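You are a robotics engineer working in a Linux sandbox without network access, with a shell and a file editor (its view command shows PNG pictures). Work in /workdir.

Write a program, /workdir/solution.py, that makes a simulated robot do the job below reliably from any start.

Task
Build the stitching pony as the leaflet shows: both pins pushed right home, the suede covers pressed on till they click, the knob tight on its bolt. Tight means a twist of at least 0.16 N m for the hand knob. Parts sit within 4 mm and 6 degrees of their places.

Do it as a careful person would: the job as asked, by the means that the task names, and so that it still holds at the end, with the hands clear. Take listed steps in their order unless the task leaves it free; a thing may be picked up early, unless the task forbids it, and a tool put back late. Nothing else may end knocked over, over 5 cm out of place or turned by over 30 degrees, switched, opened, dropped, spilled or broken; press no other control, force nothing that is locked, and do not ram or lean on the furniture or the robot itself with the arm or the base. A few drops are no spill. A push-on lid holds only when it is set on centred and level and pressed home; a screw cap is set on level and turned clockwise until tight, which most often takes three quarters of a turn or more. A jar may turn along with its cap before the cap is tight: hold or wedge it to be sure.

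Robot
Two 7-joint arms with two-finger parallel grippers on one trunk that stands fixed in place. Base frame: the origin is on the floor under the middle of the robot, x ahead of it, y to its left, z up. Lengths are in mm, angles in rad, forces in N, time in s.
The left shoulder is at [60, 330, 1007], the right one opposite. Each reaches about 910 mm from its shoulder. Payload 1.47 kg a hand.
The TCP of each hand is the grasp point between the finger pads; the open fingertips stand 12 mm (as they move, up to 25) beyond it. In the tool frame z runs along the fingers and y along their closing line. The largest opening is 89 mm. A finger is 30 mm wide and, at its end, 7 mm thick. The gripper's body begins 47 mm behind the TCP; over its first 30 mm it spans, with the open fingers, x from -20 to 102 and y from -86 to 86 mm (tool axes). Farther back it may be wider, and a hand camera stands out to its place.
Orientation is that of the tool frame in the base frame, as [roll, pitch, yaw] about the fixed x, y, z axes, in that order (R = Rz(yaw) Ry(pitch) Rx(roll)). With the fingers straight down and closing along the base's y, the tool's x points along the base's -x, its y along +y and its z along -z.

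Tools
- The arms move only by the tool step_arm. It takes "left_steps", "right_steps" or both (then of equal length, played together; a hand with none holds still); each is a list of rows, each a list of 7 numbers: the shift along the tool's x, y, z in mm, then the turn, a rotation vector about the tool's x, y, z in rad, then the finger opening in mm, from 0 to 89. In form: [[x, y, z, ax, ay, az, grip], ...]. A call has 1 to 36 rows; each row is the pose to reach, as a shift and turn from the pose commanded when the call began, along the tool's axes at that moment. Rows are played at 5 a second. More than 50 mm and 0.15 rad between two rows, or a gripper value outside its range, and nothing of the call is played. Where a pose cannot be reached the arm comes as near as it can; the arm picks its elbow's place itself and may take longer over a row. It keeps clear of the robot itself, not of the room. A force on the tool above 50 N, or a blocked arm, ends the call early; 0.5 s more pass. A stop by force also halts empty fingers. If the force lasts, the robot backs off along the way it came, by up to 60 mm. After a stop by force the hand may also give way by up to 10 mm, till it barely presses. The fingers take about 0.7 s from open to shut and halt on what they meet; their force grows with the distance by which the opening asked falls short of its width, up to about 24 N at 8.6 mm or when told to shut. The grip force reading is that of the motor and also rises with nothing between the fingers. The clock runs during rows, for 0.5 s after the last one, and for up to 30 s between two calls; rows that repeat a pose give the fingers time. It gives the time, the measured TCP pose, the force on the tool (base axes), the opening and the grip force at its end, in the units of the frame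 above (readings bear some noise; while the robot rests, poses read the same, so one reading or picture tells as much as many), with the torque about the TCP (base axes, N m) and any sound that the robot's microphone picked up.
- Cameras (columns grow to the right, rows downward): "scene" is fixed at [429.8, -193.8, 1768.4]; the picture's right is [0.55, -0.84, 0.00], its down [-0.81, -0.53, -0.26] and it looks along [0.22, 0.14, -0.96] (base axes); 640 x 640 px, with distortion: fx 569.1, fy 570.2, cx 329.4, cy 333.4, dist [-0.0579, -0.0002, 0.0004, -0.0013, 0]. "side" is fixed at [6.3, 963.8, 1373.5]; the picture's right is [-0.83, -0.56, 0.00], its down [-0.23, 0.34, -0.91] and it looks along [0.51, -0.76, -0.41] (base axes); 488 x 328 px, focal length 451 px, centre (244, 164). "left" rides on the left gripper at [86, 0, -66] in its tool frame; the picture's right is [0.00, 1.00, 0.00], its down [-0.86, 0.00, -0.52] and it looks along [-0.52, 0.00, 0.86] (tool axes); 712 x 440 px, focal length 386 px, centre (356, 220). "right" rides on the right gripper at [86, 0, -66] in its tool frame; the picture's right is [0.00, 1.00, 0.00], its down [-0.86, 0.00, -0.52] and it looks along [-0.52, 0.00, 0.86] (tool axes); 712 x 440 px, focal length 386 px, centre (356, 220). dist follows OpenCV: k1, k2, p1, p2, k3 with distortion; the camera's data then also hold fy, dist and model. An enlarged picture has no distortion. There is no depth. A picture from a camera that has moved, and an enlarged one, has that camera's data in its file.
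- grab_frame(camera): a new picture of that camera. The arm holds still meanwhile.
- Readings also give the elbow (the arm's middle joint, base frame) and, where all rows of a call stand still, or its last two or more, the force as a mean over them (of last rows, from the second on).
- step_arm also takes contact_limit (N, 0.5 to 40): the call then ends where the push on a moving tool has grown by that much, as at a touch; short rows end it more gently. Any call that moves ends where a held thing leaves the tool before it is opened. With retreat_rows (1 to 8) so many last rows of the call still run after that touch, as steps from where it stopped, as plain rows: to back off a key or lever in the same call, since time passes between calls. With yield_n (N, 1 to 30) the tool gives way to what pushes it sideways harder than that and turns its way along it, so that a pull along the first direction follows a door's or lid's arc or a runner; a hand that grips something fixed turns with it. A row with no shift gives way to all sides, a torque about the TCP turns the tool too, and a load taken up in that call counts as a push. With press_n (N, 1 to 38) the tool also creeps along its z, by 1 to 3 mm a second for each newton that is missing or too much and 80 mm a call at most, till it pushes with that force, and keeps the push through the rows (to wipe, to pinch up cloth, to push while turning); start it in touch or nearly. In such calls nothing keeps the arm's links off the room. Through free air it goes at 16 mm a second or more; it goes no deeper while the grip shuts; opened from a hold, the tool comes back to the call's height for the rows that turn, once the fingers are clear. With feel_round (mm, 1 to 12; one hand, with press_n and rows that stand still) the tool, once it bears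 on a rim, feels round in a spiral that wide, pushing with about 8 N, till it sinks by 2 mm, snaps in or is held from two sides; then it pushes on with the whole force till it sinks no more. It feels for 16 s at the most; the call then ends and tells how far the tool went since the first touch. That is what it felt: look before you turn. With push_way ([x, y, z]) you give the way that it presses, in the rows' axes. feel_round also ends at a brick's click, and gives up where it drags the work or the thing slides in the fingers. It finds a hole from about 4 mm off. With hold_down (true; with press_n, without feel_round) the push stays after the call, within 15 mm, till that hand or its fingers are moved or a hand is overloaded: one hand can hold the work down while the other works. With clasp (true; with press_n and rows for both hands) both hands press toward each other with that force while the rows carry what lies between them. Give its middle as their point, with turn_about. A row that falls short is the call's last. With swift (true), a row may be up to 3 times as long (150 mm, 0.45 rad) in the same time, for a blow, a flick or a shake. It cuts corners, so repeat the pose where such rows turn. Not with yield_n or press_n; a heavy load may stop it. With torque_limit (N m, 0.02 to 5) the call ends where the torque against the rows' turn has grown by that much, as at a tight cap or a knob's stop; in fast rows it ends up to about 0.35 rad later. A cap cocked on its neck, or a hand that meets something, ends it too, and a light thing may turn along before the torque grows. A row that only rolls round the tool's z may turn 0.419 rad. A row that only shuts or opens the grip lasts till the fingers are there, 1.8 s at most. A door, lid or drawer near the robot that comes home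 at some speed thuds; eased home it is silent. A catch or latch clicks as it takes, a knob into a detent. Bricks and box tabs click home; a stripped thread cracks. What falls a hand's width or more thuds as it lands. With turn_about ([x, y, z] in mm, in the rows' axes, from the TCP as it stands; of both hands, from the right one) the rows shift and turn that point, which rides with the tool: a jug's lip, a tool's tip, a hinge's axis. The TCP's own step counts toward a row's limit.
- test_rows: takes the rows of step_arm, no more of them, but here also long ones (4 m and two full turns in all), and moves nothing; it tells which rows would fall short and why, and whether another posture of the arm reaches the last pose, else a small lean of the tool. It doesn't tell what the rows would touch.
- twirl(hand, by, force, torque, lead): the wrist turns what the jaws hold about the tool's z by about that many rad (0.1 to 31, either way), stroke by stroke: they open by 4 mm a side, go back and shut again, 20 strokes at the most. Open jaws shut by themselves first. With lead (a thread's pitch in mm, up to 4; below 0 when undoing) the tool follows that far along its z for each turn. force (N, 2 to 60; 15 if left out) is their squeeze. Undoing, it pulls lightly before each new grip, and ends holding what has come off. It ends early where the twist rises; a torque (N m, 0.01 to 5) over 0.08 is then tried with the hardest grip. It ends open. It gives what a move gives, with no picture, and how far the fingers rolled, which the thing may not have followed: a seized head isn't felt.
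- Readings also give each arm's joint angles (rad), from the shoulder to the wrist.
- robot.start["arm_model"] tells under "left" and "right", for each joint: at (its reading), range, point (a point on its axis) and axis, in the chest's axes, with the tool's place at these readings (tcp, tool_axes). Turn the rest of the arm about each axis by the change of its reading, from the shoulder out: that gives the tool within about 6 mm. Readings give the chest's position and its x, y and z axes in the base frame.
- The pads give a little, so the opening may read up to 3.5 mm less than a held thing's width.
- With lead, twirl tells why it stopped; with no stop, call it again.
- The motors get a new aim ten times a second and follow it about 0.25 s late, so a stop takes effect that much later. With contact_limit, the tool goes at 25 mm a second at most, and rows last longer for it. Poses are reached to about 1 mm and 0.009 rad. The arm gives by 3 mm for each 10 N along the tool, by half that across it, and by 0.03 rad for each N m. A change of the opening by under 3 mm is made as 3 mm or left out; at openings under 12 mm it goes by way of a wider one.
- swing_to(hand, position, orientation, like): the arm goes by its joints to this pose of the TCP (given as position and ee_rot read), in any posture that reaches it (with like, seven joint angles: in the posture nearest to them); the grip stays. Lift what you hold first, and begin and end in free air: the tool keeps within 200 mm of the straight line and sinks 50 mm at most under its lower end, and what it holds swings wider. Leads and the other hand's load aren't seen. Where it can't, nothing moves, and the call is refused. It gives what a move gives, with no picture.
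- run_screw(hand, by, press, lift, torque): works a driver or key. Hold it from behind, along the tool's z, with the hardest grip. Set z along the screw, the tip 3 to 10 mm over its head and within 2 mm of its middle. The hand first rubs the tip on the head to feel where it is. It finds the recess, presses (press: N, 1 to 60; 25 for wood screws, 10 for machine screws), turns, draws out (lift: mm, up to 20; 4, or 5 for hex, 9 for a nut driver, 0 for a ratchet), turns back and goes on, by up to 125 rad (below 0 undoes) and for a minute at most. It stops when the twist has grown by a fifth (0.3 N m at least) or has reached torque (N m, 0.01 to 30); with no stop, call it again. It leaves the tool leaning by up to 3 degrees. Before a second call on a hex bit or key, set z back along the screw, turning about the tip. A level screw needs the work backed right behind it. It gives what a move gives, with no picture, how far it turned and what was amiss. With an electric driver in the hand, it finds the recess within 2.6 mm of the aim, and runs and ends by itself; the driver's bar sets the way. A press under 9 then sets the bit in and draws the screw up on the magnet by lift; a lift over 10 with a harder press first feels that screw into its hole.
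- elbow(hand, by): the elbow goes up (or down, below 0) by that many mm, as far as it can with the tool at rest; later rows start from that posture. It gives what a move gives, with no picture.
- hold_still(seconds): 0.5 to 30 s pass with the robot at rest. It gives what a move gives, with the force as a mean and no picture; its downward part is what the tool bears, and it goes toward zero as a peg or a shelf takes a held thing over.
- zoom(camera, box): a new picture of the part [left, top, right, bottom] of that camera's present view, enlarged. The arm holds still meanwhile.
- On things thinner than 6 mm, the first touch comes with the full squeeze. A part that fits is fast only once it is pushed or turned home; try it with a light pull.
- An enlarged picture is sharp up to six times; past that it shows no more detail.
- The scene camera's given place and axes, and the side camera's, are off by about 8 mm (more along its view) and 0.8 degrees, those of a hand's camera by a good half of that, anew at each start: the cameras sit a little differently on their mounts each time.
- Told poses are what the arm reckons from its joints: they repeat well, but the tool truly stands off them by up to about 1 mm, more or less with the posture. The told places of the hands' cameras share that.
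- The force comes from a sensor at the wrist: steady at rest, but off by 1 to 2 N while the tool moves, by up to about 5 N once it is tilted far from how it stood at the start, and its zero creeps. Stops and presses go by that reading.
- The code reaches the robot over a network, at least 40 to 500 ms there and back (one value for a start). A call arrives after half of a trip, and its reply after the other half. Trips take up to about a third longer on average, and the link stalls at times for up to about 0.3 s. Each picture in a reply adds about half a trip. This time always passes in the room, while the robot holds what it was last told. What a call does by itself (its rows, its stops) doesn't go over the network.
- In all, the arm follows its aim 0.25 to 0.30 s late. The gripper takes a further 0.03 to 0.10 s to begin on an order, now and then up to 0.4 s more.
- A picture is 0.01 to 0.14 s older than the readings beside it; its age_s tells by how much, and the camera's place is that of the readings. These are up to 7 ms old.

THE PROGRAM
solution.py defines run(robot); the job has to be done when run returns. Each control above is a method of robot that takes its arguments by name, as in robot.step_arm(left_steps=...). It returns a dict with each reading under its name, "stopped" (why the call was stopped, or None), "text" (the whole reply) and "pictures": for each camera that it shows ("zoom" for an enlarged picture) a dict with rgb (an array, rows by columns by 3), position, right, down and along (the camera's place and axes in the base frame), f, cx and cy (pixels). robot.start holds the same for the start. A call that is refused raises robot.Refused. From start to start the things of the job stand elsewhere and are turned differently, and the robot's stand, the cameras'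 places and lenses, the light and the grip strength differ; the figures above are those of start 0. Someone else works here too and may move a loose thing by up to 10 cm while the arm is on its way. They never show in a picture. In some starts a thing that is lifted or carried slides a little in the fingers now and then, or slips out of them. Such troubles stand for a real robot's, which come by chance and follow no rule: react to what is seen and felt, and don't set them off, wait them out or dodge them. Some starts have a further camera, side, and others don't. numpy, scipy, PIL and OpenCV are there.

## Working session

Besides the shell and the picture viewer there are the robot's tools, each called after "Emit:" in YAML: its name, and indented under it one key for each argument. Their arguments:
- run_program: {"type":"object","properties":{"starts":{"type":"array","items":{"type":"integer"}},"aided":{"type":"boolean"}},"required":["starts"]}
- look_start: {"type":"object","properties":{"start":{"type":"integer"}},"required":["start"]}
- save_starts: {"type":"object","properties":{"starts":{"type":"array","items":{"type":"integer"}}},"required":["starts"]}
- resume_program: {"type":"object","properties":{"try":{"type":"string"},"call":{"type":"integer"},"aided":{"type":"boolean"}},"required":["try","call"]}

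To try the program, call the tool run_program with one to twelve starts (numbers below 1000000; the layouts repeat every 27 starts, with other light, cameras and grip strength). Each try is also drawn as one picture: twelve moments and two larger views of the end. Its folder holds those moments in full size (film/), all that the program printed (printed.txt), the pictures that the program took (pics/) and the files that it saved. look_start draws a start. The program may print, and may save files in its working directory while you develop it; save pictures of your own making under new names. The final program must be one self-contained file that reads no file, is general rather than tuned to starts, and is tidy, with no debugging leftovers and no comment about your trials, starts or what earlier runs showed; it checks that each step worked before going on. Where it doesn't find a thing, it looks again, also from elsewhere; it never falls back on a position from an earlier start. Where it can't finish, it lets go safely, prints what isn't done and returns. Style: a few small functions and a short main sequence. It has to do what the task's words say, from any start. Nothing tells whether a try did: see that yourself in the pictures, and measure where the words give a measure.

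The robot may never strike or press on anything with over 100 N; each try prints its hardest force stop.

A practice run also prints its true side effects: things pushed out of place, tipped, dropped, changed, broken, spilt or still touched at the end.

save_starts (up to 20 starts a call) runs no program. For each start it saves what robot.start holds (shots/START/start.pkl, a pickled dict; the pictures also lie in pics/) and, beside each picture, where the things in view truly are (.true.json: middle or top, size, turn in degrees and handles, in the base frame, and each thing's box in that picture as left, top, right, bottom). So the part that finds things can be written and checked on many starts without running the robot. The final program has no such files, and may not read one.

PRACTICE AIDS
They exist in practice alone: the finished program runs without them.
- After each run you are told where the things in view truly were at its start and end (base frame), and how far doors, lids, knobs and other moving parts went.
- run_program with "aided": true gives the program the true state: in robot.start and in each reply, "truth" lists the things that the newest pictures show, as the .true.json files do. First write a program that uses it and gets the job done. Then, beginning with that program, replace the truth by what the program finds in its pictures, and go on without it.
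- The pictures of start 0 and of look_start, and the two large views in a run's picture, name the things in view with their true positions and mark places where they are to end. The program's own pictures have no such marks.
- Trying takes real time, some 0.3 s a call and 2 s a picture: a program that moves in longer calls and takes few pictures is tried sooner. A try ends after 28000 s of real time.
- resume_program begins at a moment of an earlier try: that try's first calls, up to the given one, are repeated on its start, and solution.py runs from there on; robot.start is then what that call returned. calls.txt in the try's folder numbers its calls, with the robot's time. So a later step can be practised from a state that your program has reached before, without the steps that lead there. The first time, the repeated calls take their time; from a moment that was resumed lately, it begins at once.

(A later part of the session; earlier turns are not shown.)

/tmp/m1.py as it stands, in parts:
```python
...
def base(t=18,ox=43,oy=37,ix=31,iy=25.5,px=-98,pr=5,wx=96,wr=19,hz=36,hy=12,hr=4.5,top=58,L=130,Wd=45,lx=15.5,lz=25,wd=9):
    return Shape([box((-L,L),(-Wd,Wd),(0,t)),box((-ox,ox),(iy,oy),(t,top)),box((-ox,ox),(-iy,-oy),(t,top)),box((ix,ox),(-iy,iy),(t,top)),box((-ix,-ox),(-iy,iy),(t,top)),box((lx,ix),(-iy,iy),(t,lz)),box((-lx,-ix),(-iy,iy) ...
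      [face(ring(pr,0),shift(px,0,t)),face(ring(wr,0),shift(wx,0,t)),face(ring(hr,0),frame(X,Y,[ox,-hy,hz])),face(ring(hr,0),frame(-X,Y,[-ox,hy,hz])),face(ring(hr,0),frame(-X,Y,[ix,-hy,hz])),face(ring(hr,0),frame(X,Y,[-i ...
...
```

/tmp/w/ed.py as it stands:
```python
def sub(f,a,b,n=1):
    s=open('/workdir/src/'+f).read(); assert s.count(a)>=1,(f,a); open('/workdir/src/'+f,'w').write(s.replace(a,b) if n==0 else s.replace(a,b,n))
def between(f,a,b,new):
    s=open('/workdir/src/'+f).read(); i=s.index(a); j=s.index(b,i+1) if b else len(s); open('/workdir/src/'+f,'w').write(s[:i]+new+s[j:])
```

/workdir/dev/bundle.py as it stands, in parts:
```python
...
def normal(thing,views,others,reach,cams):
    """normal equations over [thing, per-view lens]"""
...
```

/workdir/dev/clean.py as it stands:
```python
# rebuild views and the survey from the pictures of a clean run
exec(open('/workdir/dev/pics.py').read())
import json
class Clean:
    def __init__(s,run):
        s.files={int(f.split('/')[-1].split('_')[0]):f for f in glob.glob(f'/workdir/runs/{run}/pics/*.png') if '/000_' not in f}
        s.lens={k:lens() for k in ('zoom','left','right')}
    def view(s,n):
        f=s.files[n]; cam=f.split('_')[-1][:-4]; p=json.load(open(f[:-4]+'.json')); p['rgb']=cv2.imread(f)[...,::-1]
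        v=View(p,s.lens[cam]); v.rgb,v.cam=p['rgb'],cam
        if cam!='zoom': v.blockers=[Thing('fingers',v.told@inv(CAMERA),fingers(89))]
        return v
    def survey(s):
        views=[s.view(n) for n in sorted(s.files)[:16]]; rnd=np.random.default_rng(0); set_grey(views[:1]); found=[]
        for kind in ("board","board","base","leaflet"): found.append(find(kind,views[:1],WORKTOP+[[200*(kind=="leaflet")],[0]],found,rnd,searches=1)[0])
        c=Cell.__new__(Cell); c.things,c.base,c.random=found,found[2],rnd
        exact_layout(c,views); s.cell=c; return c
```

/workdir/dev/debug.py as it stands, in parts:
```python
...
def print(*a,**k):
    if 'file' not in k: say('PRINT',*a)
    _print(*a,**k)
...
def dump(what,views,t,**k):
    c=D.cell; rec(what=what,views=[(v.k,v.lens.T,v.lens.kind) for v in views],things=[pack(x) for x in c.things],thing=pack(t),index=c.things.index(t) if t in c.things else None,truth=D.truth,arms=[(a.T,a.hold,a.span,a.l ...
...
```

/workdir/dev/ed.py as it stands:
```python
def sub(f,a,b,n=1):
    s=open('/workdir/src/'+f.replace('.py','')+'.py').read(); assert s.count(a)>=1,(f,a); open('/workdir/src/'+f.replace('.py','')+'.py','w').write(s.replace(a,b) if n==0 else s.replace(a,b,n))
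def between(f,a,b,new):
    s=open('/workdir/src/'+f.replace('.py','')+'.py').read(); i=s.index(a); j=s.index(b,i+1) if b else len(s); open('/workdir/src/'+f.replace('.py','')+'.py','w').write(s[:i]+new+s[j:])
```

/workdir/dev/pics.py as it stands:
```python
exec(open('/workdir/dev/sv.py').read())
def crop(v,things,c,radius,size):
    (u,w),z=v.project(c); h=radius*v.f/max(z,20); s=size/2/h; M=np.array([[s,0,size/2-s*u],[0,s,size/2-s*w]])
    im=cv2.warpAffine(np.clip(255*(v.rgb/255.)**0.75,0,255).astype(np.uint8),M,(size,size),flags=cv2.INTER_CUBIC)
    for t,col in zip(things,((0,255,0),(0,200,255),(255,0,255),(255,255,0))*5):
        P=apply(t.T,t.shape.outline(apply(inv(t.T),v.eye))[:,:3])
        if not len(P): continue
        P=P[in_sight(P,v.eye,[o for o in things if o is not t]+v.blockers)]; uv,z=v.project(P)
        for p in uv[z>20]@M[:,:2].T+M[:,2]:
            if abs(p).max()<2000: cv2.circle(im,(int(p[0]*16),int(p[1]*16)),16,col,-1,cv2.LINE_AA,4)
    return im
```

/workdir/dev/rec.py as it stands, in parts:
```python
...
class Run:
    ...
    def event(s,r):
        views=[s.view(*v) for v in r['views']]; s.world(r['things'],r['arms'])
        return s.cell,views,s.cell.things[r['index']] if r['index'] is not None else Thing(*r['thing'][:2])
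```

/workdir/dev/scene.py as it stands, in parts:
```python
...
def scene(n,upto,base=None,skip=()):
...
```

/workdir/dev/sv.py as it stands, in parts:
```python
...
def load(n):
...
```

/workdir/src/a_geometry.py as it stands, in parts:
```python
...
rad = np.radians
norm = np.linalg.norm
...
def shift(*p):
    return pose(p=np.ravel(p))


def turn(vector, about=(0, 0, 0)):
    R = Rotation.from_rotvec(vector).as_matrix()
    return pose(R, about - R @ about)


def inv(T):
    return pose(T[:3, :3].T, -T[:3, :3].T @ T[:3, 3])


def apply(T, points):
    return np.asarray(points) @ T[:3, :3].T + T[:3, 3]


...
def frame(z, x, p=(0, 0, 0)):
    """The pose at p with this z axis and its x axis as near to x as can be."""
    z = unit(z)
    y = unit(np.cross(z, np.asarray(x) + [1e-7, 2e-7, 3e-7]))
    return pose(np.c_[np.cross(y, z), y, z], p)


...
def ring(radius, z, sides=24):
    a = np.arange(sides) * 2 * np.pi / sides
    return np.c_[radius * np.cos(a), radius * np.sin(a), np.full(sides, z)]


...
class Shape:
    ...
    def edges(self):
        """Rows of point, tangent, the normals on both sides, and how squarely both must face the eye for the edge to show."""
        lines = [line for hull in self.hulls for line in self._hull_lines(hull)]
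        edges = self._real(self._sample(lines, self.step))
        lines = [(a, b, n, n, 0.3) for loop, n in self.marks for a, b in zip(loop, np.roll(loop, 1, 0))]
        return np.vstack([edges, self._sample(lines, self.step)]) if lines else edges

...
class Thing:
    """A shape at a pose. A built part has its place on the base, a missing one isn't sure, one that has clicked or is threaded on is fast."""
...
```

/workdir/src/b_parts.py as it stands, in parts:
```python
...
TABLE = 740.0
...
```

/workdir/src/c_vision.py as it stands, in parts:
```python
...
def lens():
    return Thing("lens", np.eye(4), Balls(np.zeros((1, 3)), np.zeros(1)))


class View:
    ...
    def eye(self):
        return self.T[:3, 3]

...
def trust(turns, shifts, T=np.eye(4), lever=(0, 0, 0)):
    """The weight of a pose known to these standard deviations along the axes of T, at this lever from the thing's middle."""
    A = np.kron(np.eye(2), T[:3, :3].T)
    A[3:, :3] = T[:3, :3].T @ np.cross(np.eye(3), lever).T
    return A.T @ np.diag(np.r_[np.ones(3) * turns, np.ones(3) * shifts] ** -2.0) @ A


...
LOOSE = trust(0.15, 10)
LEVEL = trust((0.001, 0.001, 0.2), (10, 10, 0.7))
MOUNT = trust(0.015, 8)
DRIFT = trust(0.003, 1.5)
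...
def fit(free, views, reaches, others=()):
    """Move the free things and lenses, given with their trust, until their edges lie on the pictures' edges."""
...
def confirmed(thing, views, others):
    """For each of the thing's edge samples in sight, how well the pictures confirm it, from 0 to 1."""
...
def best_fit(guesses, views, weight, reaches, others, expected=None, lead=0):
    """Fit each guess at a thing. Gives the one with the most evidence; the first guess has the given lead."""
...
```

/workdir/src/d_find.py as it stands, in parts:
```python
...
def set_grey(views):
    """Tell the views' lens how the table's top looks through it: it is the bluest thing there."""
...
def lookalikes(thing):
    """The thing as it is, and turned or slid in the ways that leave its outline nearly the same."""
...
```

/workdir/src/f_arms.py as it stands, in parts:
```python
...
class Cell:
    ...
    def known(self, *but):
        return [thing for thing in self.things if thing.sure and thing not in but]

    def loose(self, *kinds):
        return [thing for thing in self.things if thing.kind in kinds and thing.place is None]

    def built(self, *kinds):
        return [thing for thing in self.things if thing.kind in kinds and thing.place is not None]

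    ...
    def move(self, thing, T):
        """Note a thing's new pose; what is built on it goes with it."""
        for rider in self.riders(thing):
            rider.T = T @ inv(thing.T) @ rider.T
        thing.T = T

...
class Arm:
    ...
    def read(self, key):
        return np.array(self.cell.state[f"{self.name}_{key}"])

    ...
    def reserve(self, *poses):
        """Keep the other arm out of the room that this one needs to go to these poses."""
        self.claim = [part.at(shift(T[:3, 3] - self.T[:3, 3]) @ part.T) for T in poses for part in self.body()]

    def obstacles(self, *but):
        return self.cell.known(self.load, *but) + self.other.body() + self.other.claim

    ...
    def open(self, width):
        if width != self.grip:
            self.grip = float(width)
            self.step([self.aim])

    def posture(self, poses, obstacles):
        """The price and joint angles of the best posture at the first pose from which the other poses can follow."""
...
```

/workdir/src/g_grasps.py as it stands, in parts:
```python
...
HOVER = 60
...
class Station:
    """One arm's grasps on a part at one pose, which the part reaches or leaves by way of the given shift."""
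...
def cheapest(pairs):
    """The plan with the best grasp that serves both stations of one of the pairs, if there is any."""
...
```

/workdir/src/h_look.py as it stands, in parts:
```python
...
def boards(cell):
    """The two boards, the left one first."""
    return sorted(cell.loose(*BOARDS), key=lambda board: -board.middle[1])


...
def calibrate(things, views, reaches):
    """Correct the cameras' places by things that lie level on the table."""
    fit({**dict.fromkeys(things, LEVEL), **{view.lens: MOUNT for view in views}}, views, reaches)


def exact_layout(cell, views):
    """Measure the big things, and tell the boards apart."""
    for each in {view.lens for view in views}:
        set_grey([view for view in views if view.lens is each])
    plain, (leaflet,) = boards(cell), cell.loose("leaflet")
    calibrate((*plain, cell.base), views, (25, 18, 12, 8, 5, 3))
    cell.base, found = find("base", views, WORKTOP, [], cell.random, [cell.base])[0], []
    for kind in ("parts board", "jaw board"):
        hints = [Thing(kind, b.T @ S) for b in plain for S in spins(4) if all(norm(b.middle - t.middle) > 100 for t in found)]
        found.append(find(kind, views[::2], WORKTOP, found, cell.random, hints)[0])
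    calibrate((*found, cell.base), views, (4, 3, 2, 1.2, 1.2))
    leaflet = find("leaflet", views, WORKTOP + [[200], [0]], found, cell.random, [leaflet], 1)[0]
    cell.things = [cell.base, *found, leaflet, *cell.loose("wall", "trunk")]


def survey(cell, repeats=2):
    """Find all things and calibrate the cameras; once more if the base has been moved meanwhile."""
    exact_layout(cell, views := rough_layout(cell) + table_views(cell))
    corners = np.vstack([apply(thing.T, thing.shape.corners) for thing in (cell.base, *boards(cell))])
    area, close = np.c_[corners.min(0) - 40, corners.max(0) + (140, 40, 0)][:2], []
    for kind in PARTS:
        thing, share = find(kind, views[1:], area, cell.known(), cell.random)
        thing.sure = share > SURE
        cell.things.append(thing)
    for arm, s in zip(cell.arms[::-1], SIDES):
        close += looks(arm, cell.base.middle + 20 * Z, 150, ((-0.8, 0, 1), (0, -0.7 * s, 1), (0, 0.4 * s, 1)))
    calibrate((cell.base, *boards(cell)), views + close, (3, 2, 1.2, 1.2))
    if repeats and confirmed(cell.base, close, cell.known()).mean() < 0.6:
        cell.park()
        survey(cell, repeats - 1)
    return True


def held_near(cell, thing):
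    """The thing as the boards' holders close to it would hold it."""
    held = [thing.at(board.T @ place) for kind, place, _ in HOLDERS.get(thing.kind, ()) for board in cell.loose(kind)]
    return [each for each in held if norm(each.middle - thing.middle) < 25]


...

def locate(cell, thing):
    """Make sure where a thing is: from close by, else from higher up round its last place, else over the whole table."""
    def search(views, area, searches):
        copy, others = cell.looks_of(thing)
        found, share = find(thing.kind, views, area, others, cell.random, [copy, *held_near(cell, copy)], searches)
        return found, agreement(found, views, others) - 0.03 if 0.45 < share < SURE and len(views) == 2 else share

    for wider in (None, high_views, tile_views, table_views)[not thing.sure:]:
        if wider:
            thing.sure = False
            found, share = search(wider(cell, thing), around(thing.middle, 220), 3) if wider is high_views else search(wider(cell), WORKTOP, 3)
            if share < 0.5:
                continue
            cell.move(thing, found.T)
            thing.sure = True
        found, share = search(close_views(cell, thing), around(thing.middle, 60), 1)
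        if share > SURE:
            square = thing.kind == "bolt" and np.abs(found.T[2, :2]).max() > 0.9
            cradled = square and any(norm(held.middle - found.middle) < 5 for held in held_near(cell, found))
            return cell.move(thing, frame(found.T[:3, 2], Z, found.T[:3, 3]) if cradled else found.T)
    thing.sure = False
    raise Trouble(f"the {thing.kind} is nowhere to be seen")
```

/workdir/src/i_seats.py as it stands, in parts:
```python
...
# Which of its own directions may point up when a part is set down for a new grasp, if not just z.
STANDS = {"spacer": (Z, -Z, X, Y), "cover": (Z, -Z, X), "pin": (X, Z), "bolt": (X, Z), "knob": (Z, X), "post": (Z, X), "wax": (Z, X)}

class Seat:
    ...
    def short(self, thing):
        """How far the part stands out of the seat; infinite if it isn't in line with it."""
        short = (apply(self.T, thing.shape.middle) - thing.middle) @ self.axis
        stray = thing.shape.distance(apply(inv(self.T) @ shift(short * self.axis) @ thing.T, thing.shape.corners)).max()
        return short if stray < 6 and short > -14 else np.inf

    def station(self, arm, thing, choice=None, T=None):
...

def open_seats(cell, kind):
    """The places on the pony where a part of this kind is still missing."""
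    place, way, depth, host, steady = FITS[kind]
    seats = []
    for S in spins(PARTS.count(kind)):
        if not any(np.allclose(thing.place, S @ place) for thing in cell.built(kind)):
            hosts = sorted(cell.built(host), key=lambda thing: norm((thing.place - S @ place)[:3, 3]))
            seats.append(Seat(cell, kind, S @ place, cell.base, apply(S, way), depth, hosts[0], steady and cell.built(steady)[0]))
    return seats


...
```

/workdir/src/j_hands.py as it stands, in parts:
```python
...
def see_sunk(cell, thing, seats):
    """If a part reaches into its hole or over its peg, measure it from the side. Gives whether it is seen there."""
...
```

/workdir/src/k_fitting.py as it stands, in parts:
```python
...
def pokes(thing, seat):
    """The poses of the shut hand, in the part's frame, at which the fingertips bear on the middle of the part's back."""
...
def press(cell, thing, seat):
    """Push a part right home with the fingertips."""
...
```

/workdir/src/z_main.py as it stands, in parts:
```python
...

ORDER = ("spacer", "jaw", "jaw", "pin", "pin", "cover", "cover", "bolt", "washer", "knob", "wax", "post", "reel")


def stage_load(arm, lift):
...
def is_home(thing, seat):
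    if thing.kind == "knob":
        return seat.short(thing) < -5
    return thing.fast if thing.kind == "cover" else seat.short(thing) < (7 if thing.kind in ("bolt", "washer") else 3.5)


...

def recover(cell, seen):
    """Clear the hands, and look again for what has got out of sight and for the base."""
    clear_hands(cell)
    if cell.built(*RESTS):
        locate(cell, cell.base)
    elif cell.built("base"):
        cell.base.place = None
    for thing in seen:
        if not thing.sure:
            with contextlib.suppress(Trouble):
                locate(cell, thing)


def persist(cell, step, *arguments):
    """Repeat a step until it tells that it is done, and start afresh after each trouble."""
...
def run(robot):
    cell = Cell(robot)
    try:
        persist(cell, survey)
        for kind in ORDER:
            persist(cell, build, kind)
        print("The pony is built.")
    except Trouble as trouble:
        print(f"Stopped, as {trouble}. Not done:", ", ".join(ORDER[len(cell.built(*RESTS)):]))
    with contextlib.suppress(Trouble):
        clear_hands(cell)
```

```bash
cd /workdir && grep -n "find wax.*-1\.0\] \|find wax.*-0\.9[0-9]*\] " runs/04[0-4]*/log.txt | cut -c1-200; python3 - <<'EOF'
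exec(open('dev/ed.py').read())
sub('i_seats','"knob": (Z, X), "post"','"knob": (Z, Y), "post"')
sub('c_vision','''MOUNT = trust''','''FIXED = trust(0.0001, 0.05)
MOUNT = trust''')
sub('h_look','''def exact_layout(cell, views):
    """Measure the big things, and tell the boards apart."""
    for each in {view.lens for view in views}:
        set_grey([view for view in views if view.lens is each])
    plain, (leaflet,) = boards(cell), cell.loose("leaflet")
    calibrate((*plain, cell.base), views, (25, 18, 12, 8, 5, 3))
''','''def by_camera(views):
    return [[view for view in views if view.lens is each] for each in dict.fromkeys(view.lens for view in views)]


def recalibrate(things, views):
    """Fit each camera's place by itself from several guesses, as one fit can get caught on the wrong edges."""
    for own in by_camera(views):
        mount, options = own[0].lens, []
        for mount.T in (mount.T, np.eye(4), *map(shift, ring(7, 0, 4))):
            fit({**dict.fromkeys(things, FIXED), mount: MOUNT}, own, (12, 8, 5, 3, 2))
            options.append((np.concatenate([confirmed(thing, own, things) for thing in things]).mean(), mount.T))
        mount.T = max(options, key=lambda option: option[0])[1]
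    calibrate(things, views, (4, 3, 2, 1.2, 1.2))


def exact_layout(cell, views):
    """Measure the big things, and tell the boards apart."""
    for own in by_camera(views):
        set_grey(own)
    plain, (leaflet,) = boards(cell), cell.loose("leaflet")
    calibrate((*plain, cell.base), views, (25, 18, 12, 8, 5, 3))
''')
sub('h_look','''    calibrate((*found, cell.base), views, (4, 3, 2, 1.2, 1.2))
''','''    recalibrate((*found, cell.base), views)
''')
sub('h_look','''    if repeats and confirmed(cell.base, close, cell.known()).mean() < 0.6:''','''    if repeats and any(confirmed(cell.base, own, cell.known()).mean() < 0.6 for own in by_camera(close)):''')
sub('h_look','''once more if the base has been moved meanwhile."""''','''once more if a hand's camera then doesn't confirm the base's place."""''')
EOF
cat > /tmp/w5.py <<'EOF'
exec(open('/workdir/dev/clean.py').read())
new=recalibrate
def score(things,V): return np.concatenate([confirmed(t,V,things) for t in things]).mean()
for run in sys.argv[1:]:
    R=Clean(run); recalibrate=new; c=R.survey(); views=[R.view(n) for n in sorted(R.files)[:16]]
    line=[run[4:],'real',[round(float(score(c.things[:3],V)),2) for V in by_camera(views)]]
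    true={k:l.T for k,l in R.lens.items()}; base=c.base.T; oldview=R.view
    for seed in range(3):
        rnd=np.random.default_rng(seed+int(run.split('start')[1])*10); E={k:shift(rnd.normal(0,(8,8,12) if k=='zoom' else (5.5,5.5,8)))@turn(rnd.normal(0,rad(0.8 if k=='zoom' else 0.5),3)) for k in true}
        def view(n):
            v=oldview(n); v.told=v.told@true[v.cam]@inv(E[v.cam]); return v
        R.view=view; log=[]
        def both(things,views):
            keep=[(x,x.T) for x in (*things,*R.lens.values())]
            calibrate(things,views,(4,3,2,1.2,1.2)); log.append(min(score(things,V) for V in by_camera(views)))
            for x,T in keep: x.T=T
            new(things,views); log.append(min(score(things,V) for V in by_camera(views)))
        recalibrate=both
        for l in R.lens.values(): l.T=np.eye(4)
        c=R.survey(); line.append(f"old {log[0]:.2f} new {log[1]:.2f} err {np.abs(c.base.T-base)[:3,3].max():.1f}")
    print(*line,flush=True)
EOF
export OMP_NUM_THREADS=1 OPENBLAS_NUM_THREADS=1; (timeout 570 python3 /tmp/w5.py 050_start22 050_start2{0,1,4,5,6} > /tmp/c1.txt 2>&1 &  timeout 570 python3 /tmp/w5.py 043_start580 050_start3{0,1,2} 044_start{594,622} > /tmp/c2.txt 2>&1; wait); cat /tmp/c1.txt /tmp/c2.txt
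```

```text
runs/041_start256/log.txt:344:[677 1026s c124]   find wax [ 653.2 -259.2  761.4] up [-0.0, -0.03, -1.0] 0.74 2 views true[-0.8  0.8 -0.6]
start22 real [0.85, 0.85, 0.82] old 0.82 new 0.82 err 0.0 old 0.82 new 0.82 err 0.1 old 0.82 new 0.82 err 0.0
start20 real [0.84, 0.78, 0.83] old 0.78 new 0.78 err 0.0 old 0.26 new 0.28 err 3.2 old 0.78 new 0.78 err 0.0
start21 real [0.82, 0.76, 0.85] old 0.26 new 0.41 err 7.3 old 0.76 new 0.76 err 0.1 old 0.54 new 0.59 err 1.1
start24 real [0.81, 0.8, 0.81] old 0.80 new 0.80 err 0.0 old 0.80 new 0.80 err 0.0 old 0.28 new 0.34 err 0.3
start25 real [0.87, 0.86, 0.85] old 0.55 new 0.84 err 0.1 old 0.32 new 0.34 err 24.9 old 0.85 new 0.85 err 0.0
start26 real [0.84, 0.81, 0.84] old 0.39 new 0.50 err 7.8 old 0.41 new 0.42 err 14.5 old 0.81 new 0.81 err 0.3
start580 real [0.45, 0.79, 0.77] old 0.36 new 0.35 err 1.1 old 0.77 new 0.77 err 1.0 old 0.37 new 0.37 err 1.2
start30 real [0.81, 0.8, 0.86] old 0.80 new 0.80 err 0.0 old 0.80 new 0.80 err 0.0 old 0.80 new 0.80 err 0.0
start31 real [0.8, 0.81, 0.85] old 0.80 new 0.80 err 0.0 old 0.80 new 0.80 err 0.0 old 0.80 new 0.80 err 0.1
start32 real [0.77, 0.79, 0.82] old 0.30 new 0.32 err 0.9 old 0.41 new 0.42 err 0.1 old 0.77 new 0.77 err 0.1
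start594 real [0.79, 0.76, 0.81] old 0.34 new 0.33 err 0.5 old 0.51 new 0.51 err 6.0 old 0.76 new 0.76 err 0.1
start622 real [0.77, 0.82, 0.78] old 0.77 new 0.77 err 0.0 old 0.77 new 0.77 err 0.0 old 0.77 new 0.77 err 0.0
```

```bash
cd /workdir && cat > /tmp/mk.py <<'EOF'
exec(open('/workdir/dev/clean.py').read())
for run in sys.argv[1:]:
    R=Clean(run); c=R.survey(); views=[R.view(n) for n in sorted(R.files)[:22]]
    calibrate(c.things[:3],views,(3,2,1.2,1.2))
    pickle.dump(([(t.kind,t.T) for t in c.things],{k:(l.T,l.grey) for k,l in R.lens.items()}),open(f'/workdir/dev/ck/cal_{run}.pkl','wb'))
EOF
cat > dev/cal.py <<'EOF'
# bench for the coarse calibration: true things and lenses from a run, then larger mount errors
exec(open('/workdir/dev/clean.py').read())
RUNS=[f.split('cal_')[1][:-4] for f in sorted(glob.glob('/workdir/dev/ck/cal_*.pkl'))]
def score(things,V): return float(np.concatenate([confirmed(t,V,things) for t in things]).mean())
def bench(algo,runs,seeds,scale=1.5):
    bad=0; n=0; t0=time.time()
    for run in runs:
        R=Clean(run); things,L=pickle.load(open(f'/workdir/dev/ck/cal_{run}.pkl','rb')); things=[Thing(*t) for t in things[:3]]
        views=[R.view(n) for n in sorted(R.files)[:16]]; true=[v.told@L[v.cam][0] for v in views]; line=[]
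        for seed in seeds:
            rnd=np.random.default_rng(seed+int(run.split('start')[1])*100)
            E={k:shift(scale*rnd.normal(0,(5.3,5.3,9.5) if k=='zoom' else (3.3,3.3,6)))@turn(scale*rnd.normal(0,rad(0.55 if k=='zoom' else 0.34),3)) for k in L}
            A=true[0]@inv(E['zoom'])@inv(true[0])
            for v,T in zip(views,true): v.told=A@T if v.cam=='zoom' else T@inv(E[v.cam]); v.lens.T=np.eye(4)
            start=[]
            for t in things:
                eye=views[0].eye; p=apply(A,t.T[:3,3]); p=eye+(p-eye)*(TABLE-eye[2])/(p-eye)[2]
                start.append(Thing('board' if 'board' in t.kind else t.kind,frame(Z,(A@t.T)[:3,0],p)))
            fit(dict.fromkeys(start,LEVEL),views[:1],(8,5,3))
            off=norm(start[0].T[:3,3]-things[0].T[:3,3])
            algo(start,views,rnd)
            full=[Thing(t.kind,s.T) for t,s in zip(things,start)]; calibrate(full,views,(4,3,2,1.2,1.2))
            sc=[score(full,V) for V in by_camera(views)]; n+=1
            if min(sc)<0.68: bad+=1; line.append(f"s{seed} off{off:.0f} "+'/'.join(f'{s:.2f}' for s in sc)+f" err{max(norm(a.T[:3,3]-b.T[:3,3]) for a,b in zip(full,things)):.0f}")
        if line: print(run[4:],' | '.join(line),flush=True)
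    print(algo.__name__,'bad',bad,'of',n,f'{(time.time()-t0)/n:.1f}s each',flush=True)
def old(things,views,rnd): calibrate(things,views,(25,18,12,8,5,3))
EOF
export OMP_NUM_THREADS=1 OPENBLAS_NUM_THREADS=1; (python3 /tmp/mk.py 050_start22 050_start2{0,1,4,5,6} &  python3 /tmp/mk.py 050_start3{0,1,2} 044_start{594,622,651}; wait); for h in 0 1; do python3 -c "
exec(open('/workdir/dev/cal.py').read()); bench(old,RUNS[$h::2],range(4))" > /tmp/c$h.txt 2>&1 & done; wait; cat /tmp/c0.txt /tmp/c1.txt
```

```text
start651 s2 off47 0.82/0.22/0.18 err42 | s3 off34 0.73/0.27/0.27 err27
start21 s3 off36 0.79/0.24/0.34 err34
start24 s1 off63 0.79/0.17/0.14 err66 | s3 off30 0.82/0.34/0.35 err11
start26 s0 off26 0.84/0.36/0.30 err16 | s1 off20 0.84/0.82/0.48 err1
start31 s3 off30 0.70/0.39/0.29 err36
old bad 8 of 24 2.4s each
start622 s2 off43 0.75/0.31/0.33 err41 | s3 off46 0.78/0.24/0.21 err38
start20 s3 off35 0.77/0.25/0.47 err17
start22 s1 off30 0.71/0.43/0.57 err20 | s3 off34 0.67/0.24/0.29 err31
start25 s1 off33 0.82/0.32/0.24 err21
start30 s1 off63 0.81/0.21/0.20 err60
start32 s0 off33 0.66/0.54/0.50 err11 | s2 off35 0.78/0.25/0.48 err20
old bad 9 of 24 2.5s each
```

```bash
cd /workdir && cat > /tmp/alg.py <<'EOF'
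exec(open('/workdir/dev/cal.py').read())
def retry(free,views,things,guesses,reaches):
    start,options={m:m.T for m in free},[]
    for guess in guesses:
        for m in free: m.T=guess.get(m,np.eye(4))@start[m]
        fit(free,views,reaches)
        options.append((score(things,views),{m:m.T for m in free}))
        if options[-1][0]>0.7: break
    for m,T in max(options,key=lambda o:o[0])[1].items(): m.T=T
    return len(options)
def two(things,views,rnd):
    scene,*hands=by_camera(views); H=sum(hands,[]); first=things[0].middle
    n=[retry({**dict.fromkeys(things,LEVEL),**{v.lens:MOUNT for v in H}},H,things,[dict.fromkeys(things,shift(s)) for s in (0*Z,*ring(26,0,6),*ring(50,0,10))],(18,12,8,5,3))]
    scene[0].lens.T=shift((things[0].middle-first)@scene[0].told[:3,:3])@scene[0].lens.T
    for own in (scene,*hands):
        L=own[0].lens
        n.append(retry({**dict.fromkeys(things,FIXED),L:MOUNT},own,things,[{L:shift(s)} for s in (0*Z,*ring(9,0,6),*ring(18,0,10))],(12,8,5,3,2)))
    if max(n)>1: print('   ',n)
bench(two,RUNS[int(sys.argv[1])::2],range(4))
EOF
export OMP_NUM_THREADS=1 OPENBLAS_NUM_THREADS=1; for h in 0 1; do timeout 570 python3 /tmp/alg.py $h > /tmp/c$h.txt 2>&1 & done; wait; cat /tmp/c0.txt /tmp/c1.txt | tr '\n' ';'
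```

```text
    [7, 1, 1, 1];    [6, 1, 1, 1];    [5, 1, 1, 1];start594 s1 off20 0.67/0.72/0.68 err25;    [14, 1, 1, 1];    [5, 1, 1, 1];    [3, 1, 1, 1];    [7, 1, 1, 1];    [17, 17, 17, 17];    [7, 1, 1, 1];    [7, 1, 1, 1];start24 s1 off63 0.61/0.58/0.54 err9;    [6, 1, 1, 1];    [4, 1, 1, 1];    [17, 1, 1, 1];two bad 2 of 24 5.8s each;    [4, 1, 1, 1];    [2, 1, 1, 1];    [17, 1, 1, 1];    [3, 1, 1, 1];    [2, 1, 1, 1];    [3, 1, 1, 1];start20 s1 off13 0.68/0.61/0.76 err36;    [3, 1, 1, 1];    [3, 1, 1, 1];    [6, 1, 1, 1];    [6, 1, 1, 1];    [3, 1, 1, 1];    [5, 1, 1, 1];    [9, 1, 1, 1];    [3, 1, 1, 1];    [7, 1, 1, 1];two bad 1 of 24 4.5s each;
```

```bash
cd /workdir && python3 - <<'EOF'
exec(open('dev/ed.py').read())
between('h_look','def recalibrate(','def exact_layout','''def fit_afresh(free, views, movers, radius):
    """Fit with the movers set farther and farther aside till the views agree, as a fit can get caught on the wrong edges."""
    things, start, options = [thing for thing in free if thing.kind != "lens"], {thing: thing.T for thing in free}, []
    for step in (0 * Z, *ring(radius, 0, 6), *ring(2 * radius, 0, 10)):
        for thing, T in start.items():
            thing.T = shift(step * (thing in movers)) @ T
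        fit(free, views, (18, 12, 8, 5, 3, 2))
        share = np.concatenate([confirmed(thing, views, things) for thing in things]).mean()
        options.append((share, {thing: thing.T for thing in free}))
        if share > 0.7:
            break
    for thing, T in max(options, key=lambda option: option[0])[1].items():
        thing.T = T


def first_calibration(things, views):
    """Place the things by the hands' cameras, whose mounts are known best, and then each camera by the things."""
    (scene, *_), *hands = cameras = by_camera(views)
    before = np.array([thing.middle for thing in things])
    fit_afresh({**dict.fromkeys(things, LEVEL), **{own[0].lens: MOUNT for own in hands}}, sum(hands, []), things, 25)
    error = np.median([thing.middle for thing in things] - before, axis=0)
    scene.lens.T = shift(error @ scene.told[:3, :3]) @ scene.lens.T
    for own in cameras:
        fit_afresh({**dict.fromkeys(things, FIXED), own[0].lens: MOUNT}, own, [own[0].lens], 9)


''')
sub('h_look','''    calibrate((*plain, cell.base), views, (25, 18, 12, 8, 5, 3))
''','''    first_calibration((*plain, cell.base), views)
''')
sub('h_look','''    recalibrate((*found, cell.base), views)
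''','''    calibrate((*found, cell.base), views, (4, 3, 2, 1.2, 1.2))
''')
EOF
cat > /tmp/w5.py <<'EOF'
exec(open('/workdir/dev/cal.py').read())
for run in RUNS[int(sys.argv[1])::2]:
    R=Clean(run); things,L=pickle.load(open(f'/workdir/dev/ck/cal_{run}.pkl','rb')); oldview=R.view; line=[run[4:]]
    for seed in range(4):
        rnd=np.random.default_rng(seed+int(run.split('start')[1])*100); scale=1.5
        E={k:shift(scale*rnd.normal(0,(5.3,5.3,9.5) if k=='zoom' else (3.3,3.3,6)))@turn(scale*rnd.normal(0,rad(0.55 if k=='zoom' else 0.34),3)) for k in L}
        def view(n):
            v=oldview(n); v.told=v.told@L[v.cam][0]@inv(E[v.cam]); return v
        R.view=view
        for l in R.lens.values(): l.T=np.eye(4)
        c=R.survey(); views=[R.view(n) for n in sorted(R.files)[:16]]
        line.append(f"{min(score(c.things[:3],V) for V in by_camera(views)):.2f}/{max(np.abs(a.T-b[1])[:3,3].max() for a,b in zip(c.things[:3],things)):.1f}")
    print(*line,flush=True)
EOF
export OMP_NUM_THREADS=1 OPENBLAS_NUM_THREADS=1; for h in 0 1; do timeout 570 python3 /tmp/w5.py $h > /tmp/c$h.txt 2>&1 & done; wait; cat /tmp/c0.txt /tmp/c1.txt
```

```text
start594 0.76/0.4 0.76/0.3 0.76/0.2 0.76/0.4
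start651 0.80/0.3 0.80/0.3 0.80/0.3 0.80/0.5
start21 0.76/0.6 0.75/0.7 0.75/0.8 0.76/0.6
start24 0.80/0.9 0.76/0.9 0.80/1.0 0.80/1.0
start26 0.81/0.1 0.81/0.2 0.81/0.2 0.81/0.1
start31 0.80/0.4 0.80/0.3 0.80/0.3 0.80/0.4
start622 0.76/1.0 0.77/1.0 0.75/1.1 0.77/1.0
start20 0.78/0.3 0.78/0.3 0.78/0.3 0.78/0.3
start22 0.82/0.7 0.82/0.8 0.82/0.8 0.82/0.6
start25 0.85/0.4 0.85/0.4 0.85/0.4 0.85/0.2
start30 0.80/0.3 0.80/0.3 0.80/0.3 0.80/0.3
start32 0.76/0.4 0.77/0.4 0.76/0.4 0.77/0.4
```

```bash
cd /workdir && sed -n 340,356p runs/041_start256/log.txt | cut -c1-170; cat > /tmp/x1.py <<'EOF'
exec(open('/workdir/dev/rec.py').read())
out=[]
for run in sorted(r.split('/')[-1] for r in glob.glob('/workdir/runs/04[134]*'))[int(sys.argv[1])::2]:
    R=Run(run)
    for r in R.recs:
        if r['what']=='find' and r['thing'][0]=='wax' and len(r['views'])==2 and r['share']>0.6:
            cell,views,t=R.event(r); known=[x for x in cell.known() if x.kind!='wax']
            a,b=sorted(lookalikes(t),key=lambda x:-x.T[2,2]); m=[best_fit([x],views,LOOSE,(3,1.8,1),known) for x in (a,b)]
            out.append(f"{run[9:]}:{m[0].evidence-m[1].evidence:.0f}({m[0].share:.2f})")
print(*out)
EOF
export OMP_NUM_THREADS=1 OPENBLAS_NUM_THREADS=1; for h in 0 1; do timeout 570 python3 /tmp/x1.py $h > /tmp/c$h.txt 2>&1 & done; wait; cat /tmp/c0.txt /tmp/c1.txt
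```

```text
[669 1012s c122]   rest knob short -8.5 fast True
[669 1012s c122] checkpoint 669
[669 1012s c122] INSTALL wax
[669 1012s c122]  LOCATE wax
[677 1026s c124]   find wax [ 653.2 -259.2  761.4] up [-0.0, -0.03, -1.0] 0.74 2 views true[-0.8  0.8 -0.6]
[677 1026s c126] PRINT Starting this step afresh: no hand can get at the wax
[677 1026s c126] CLEAR_HANDS
[679 1035s c126] LOCATE base
[684 1042s c127]  find base [508.3  -3.7 850.5] up [-0.0, -0.0, 1.0] 0.78 2 views true[ 0.3 -0.7 81.5]
[684 1042s c128] INSTALL wax
[684 1042s c128]  LOCATE wax
[691 1053s c129]   find wax [ 653.7 -261.5  762.2] up [-0.01, -0.0, 1.0] 0.73 2 views true[-0.3 -1.5  0.2]
[691 1053s c130]  grip wax right price 5.4 w 35.8 z [0.85, -0.15, -0.5] -> [0.03, 0.87, -0.5] local [-3.5 -6.1 39.4]
[696 1061s c130]  recheck wax d[0.2 0.3 0.4] r[-0.2 -0.4  0. ] share 0.91/141 1 views true[-0.1 -1.2  0.7]
[699 1066s c131]   width 35.5 F [0.1 0.5 0.1]
[700 1068s c131]  PUT wax
[712 1086s c132]   recheck base d[0.2 1.  0.5] r[-0.  -0.   0.1] share 0.83/859 2 views true[0.4 0.3 0.4]
116:45(0.94) 172:46(0.94) 228:39(0.90) 29:30(0.87) 57:21(0.83) 328:22(0.91) 393:33(0.89) 449:36(0.93) 491:20(0.80) 551:28(0.87) 594:32(0.90) 651:4(0.67) 712:39(0.88) 712:19(0.81) 770:43(0.91) 829:38(0.90)
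144:35(0.87) 200:21(0.84) 256:-12(0.67) 256:28(0.73) 86:31(0.90) 357:22(0.64) 421:30(0.87) 461:5(0.70) 522:25(0.84) 580:41(0.92) 622:4(0.65) 683:39(0.91) 683:26(0.87) 683:34(0.88) 741:29(0.84) 801:19(0.81) 841:45(0.93)
```

```bash
cd /workdir && python3 - <<'EOF'
exec(open('dev/ed.py').read())
sub('h_look','''def locate(cell, thing):''','''def usual_pose(cell, thing, share):
    """The thing's pose, settled where pictures hardly tell: the wax stands upright, and a cradled bolt's neck lies square."""
    if thing.kind == "wax" and thing.T[2, 2] < -0.9 and share < 0.8:
        return thing.T @ turn(np.pi * X, thing.shape.middle)
    square = thing.kind == "bolt" and np.abs(thing.T[2, :2]).max() > 0.9
    cradled = square and any(norm(held.middle - thing.middle) < 5 for held in held_near(cell, thing))
    return frame(thing.T[:3, 2], Z, thing.T[:3, 3]) if cradled else thing.T


def locate(cell, thing):''')
between('h_look','''            square = thing.kind == "bolt" and np.abs(found''','''    thing.sure = False
    raise''','''            return cell.move(thing, usual_pose(cell, found, share))
''')
sub('i_seats','''def open_seats(cell, kind):
    """The places on the pony where a part of this kind is still missing."""''','''def open_seats(cell, kind, but=None):
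    """The places on the pony that no part of this kind has taken, but for the given one."""''')
sub('i_seats','''for thing in cell.built(kind)):
            hosts''','''for thing in cell.built(kind) if thing is not but):
            hosts''')
sub('z_main','''def recover(cell, seen):''','''def mend(cell, pin):
    """Push a pin in again if the work on the bolt has shaken it out. Gives whether it is home."""
    (seat,) = open_seats(cell, "pin", pin)
    if see_sunk(cell, pin, [seat]) and seat.short(pin) > SHAKEN:
        press(cell, pin, seat)
    return is_home(pin, seat)


def recover(cell, seen):''')
sub('z_main','''            persist(cell, build, kind)
''','''            persist(cell, build, kind)
            for pin in cell.built("pin") if kind == "knob" else ():
                persist(cell, mend, pin)
''')
sub('z_main','''"post", "reel")
''','''"post", "reel")
SHAKEN = 2  # how far a pin may work its way out before it is pushed again
''')
EOF
cat > /tmp/p4.py <<'EOF'
exec(open('/workdir/dev/scene.py').read())
for n in (1,4,9,14,20,22,24,26,5,12):
    cell=scene(n,10); out=[]
    for pin in cell.built('pin'):
        (seat,)=open_seats(cell,'pin',pin); st=[seat.station(a,pin,pokes(pin,seat)) for a in seat.arms]; p=cheapest([(s,s) for s in st])
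        if not p: out.append('no poke'); continue
        a=p.arm; hover=p.start@shift(0,0,-HOVER); j=a.posture([hover,p.start],a.obstacles())[1]
        keep=dict(cell.state),a.T; cell.state[a.name+'_joint angles']=j; cell.state[a.name+'_width']=0; a.T=hover; a.reserve(hover,p.start)
        s=Station(a.other,cell.base,cell.base.T,0*Z); s.prices+=3*np.abs(s.tools[...,2,1]); q=cheapest([(s,s)])
        out.append(f"{a.name} {p.price:.1f} z{p.start[:3,2]} steady "+(f"{q.price:.1f} z{q.start[:3,2]} w{q.width}" if q else 'NONE')); cell.state,a.T=keep; a.reserve()
    print(n,cell.base.T[:2,3],*out,flush=True)
EOF
export OMP_NUM_THREADS=1 OPENBLAS_NUM_THREADS=1; (timeout 570 python3 /tmp/p3.py 6 cover washer knob:0 wax:0 reel post spacer > /tmp/c1.txt 2>&1 &  timeout 200 python3 /tmp/p4.py > /tmp/c2.txt 2>&1; timeout 370 python3 /tmp/p3.py 10 jaw pin:0 bolt:0 >> /tmp/c2.txt 2>&1; wait); cat /tmp/c1.txt /tmp/c2.txt
```

```text
cover [0 0 1] ! ! ! ! ! ! 8
cover [ 0  0 -1] ! X! X! X! X! X! 18
cover [1 0 0] ! ! ! ! ! X! 11
cover [0 1 0] X! X! X! Z! X! X! 24
washer [0 0 1] ! ! ! ! ! Z! 18
knob [0 0 1] Z! ! ! ! Z! Z! 51
wax [0 0 1] ! ! ! ! ! ! 18
reel [0 0 1] ! ! ! ! ! ! 18
reel [1 0 0] ! ! ! ! ! ! 12
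post [1 0 0] ! ! ! ! ! ! 8
spacer [0 0 1] ! ! ! ! ! ! 6
spacer [ 0  0 -1] Y! Y! Y! Y! Y! Y! 24
spacer [1 0 0] X! X! ! ! Y! ! 13
spacer [0 1 0] ! ! ! ! Y! Y! 12
1 [560. -10.] left 4.9 z[ 0.29 -0.82 -0.5 ] steady 8.4 z[-0.    0.97 -0.26] w75.5 right 4.9 z[ 0.37  0.82 -0.44] steady 5.2 z[ 0.   -0.71 -0.71] w75.5
4 [560.  53.] left 5.2 z[ 0.44 -0.82 -0.37] steady 9.3 z[-0.    0.97 -0.26] w75.5 right 7.2 z[-0.05  0.82 -0.57] steady 5.3 z[ 0.   -0.71 -0.71] w75.5
9 [ 520.  -111.5] left 4.8 z[ 0.29 -0.82 -0.5 ] steady 8.4 z[-0.    0.97 -0.26] w75.5 right 4.9 z[-0.05  0.82 -0.57] steady 5.3 z[ 0.   -0.71 -0.71] w75.5
14 [ 553.89 -103.5 ] left 4.7 z[ 0.29 -0.82 -0.5 ] steady 8.3 z[-0.    0.97 -0.26] w75.5 right 5.1 z[ 0.37  0.82 -0.44] steady 5.2 z[ 0.   -0.71 -0.71] w75.5
20 [552.89 -87.  ] left 4.9 z[ 0.29 -0.82 -0.5 ] steady 8.2 z[-0.    0.97 -0.26] w75.5 right 5.0 z[ 0.5   0.82 -0.29] steady 5.3 z[ 0.   -0.71 -0.71] w75.5
22 [535.04  50.  ] left 4.9 z[ 0.29 -0.82 -0.5 ] steady 8.8 z[-0.    0.97 -0.26] w75.5 right 5.1 z[ 0.37  0.82 -0.44] steady 5.2 z[ 0.   -0.71 -0.71] w75.5
24 [607.9   6.5] left 4.8 z[ 0.29 -0.82 -0.5 ] steady 8.0 z[-0.    0.97 -0.26] w75.5 right 4.9 z[ 0.37  0.82 -0.44] steady 5.1 z[ 0.   -0.71 -0.71] w75.5
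26 [510. -96.] left 4.7 z[ 0.29 -0.82 -0.5 ] steady 8.8 z[-0.    0.97 -0.26] w75.5 right 5.2 z[-0.05  0.82 -0.57] steady 5.3 z[ 0.   -0.71 -0.71] w75.5
5 [ 554.49 -112.  ] left 4.9 z[ 0.29 -0.82 -0.5 ] steady 8.2 z[-0.    0.97 -0.26] w75.5 right 4.9 z[ 0.37  0.82 -0.44] steady 5.2 z[ 0.   -0.71 -0.71] w75.5
12 [ 549.93 -138.  ] left 4.7 z[ 0.29 -0.82 -0.5 ] steady 8.3 z[-0.    0.97 -0.26] w75.5 right 5.0 z[ 0.37  0.82 -0.44] steady 5.2 z[ 0.   -0.71 -0.71] w75.5
jaw [1 0 0] Z! Z! Z! Z! Z! Z! ......@[812 -38 740] Z! Z! Z! 48
jaw [-1  0  0] ! ! ! ! ......@[762 -79 740] Z! ! ! Z! ! 14
jaw [0 1 0] ! ! ! ! ......@[762 -79 740] ! ! ! ......@[ 801 -251  740] ! 11
pin [1 0 0] ! ! ! X! ! X! ! ! ! ! 21
bolt [1 0 0] ! ! X! X! ! ! X! ! X! ! 30
```

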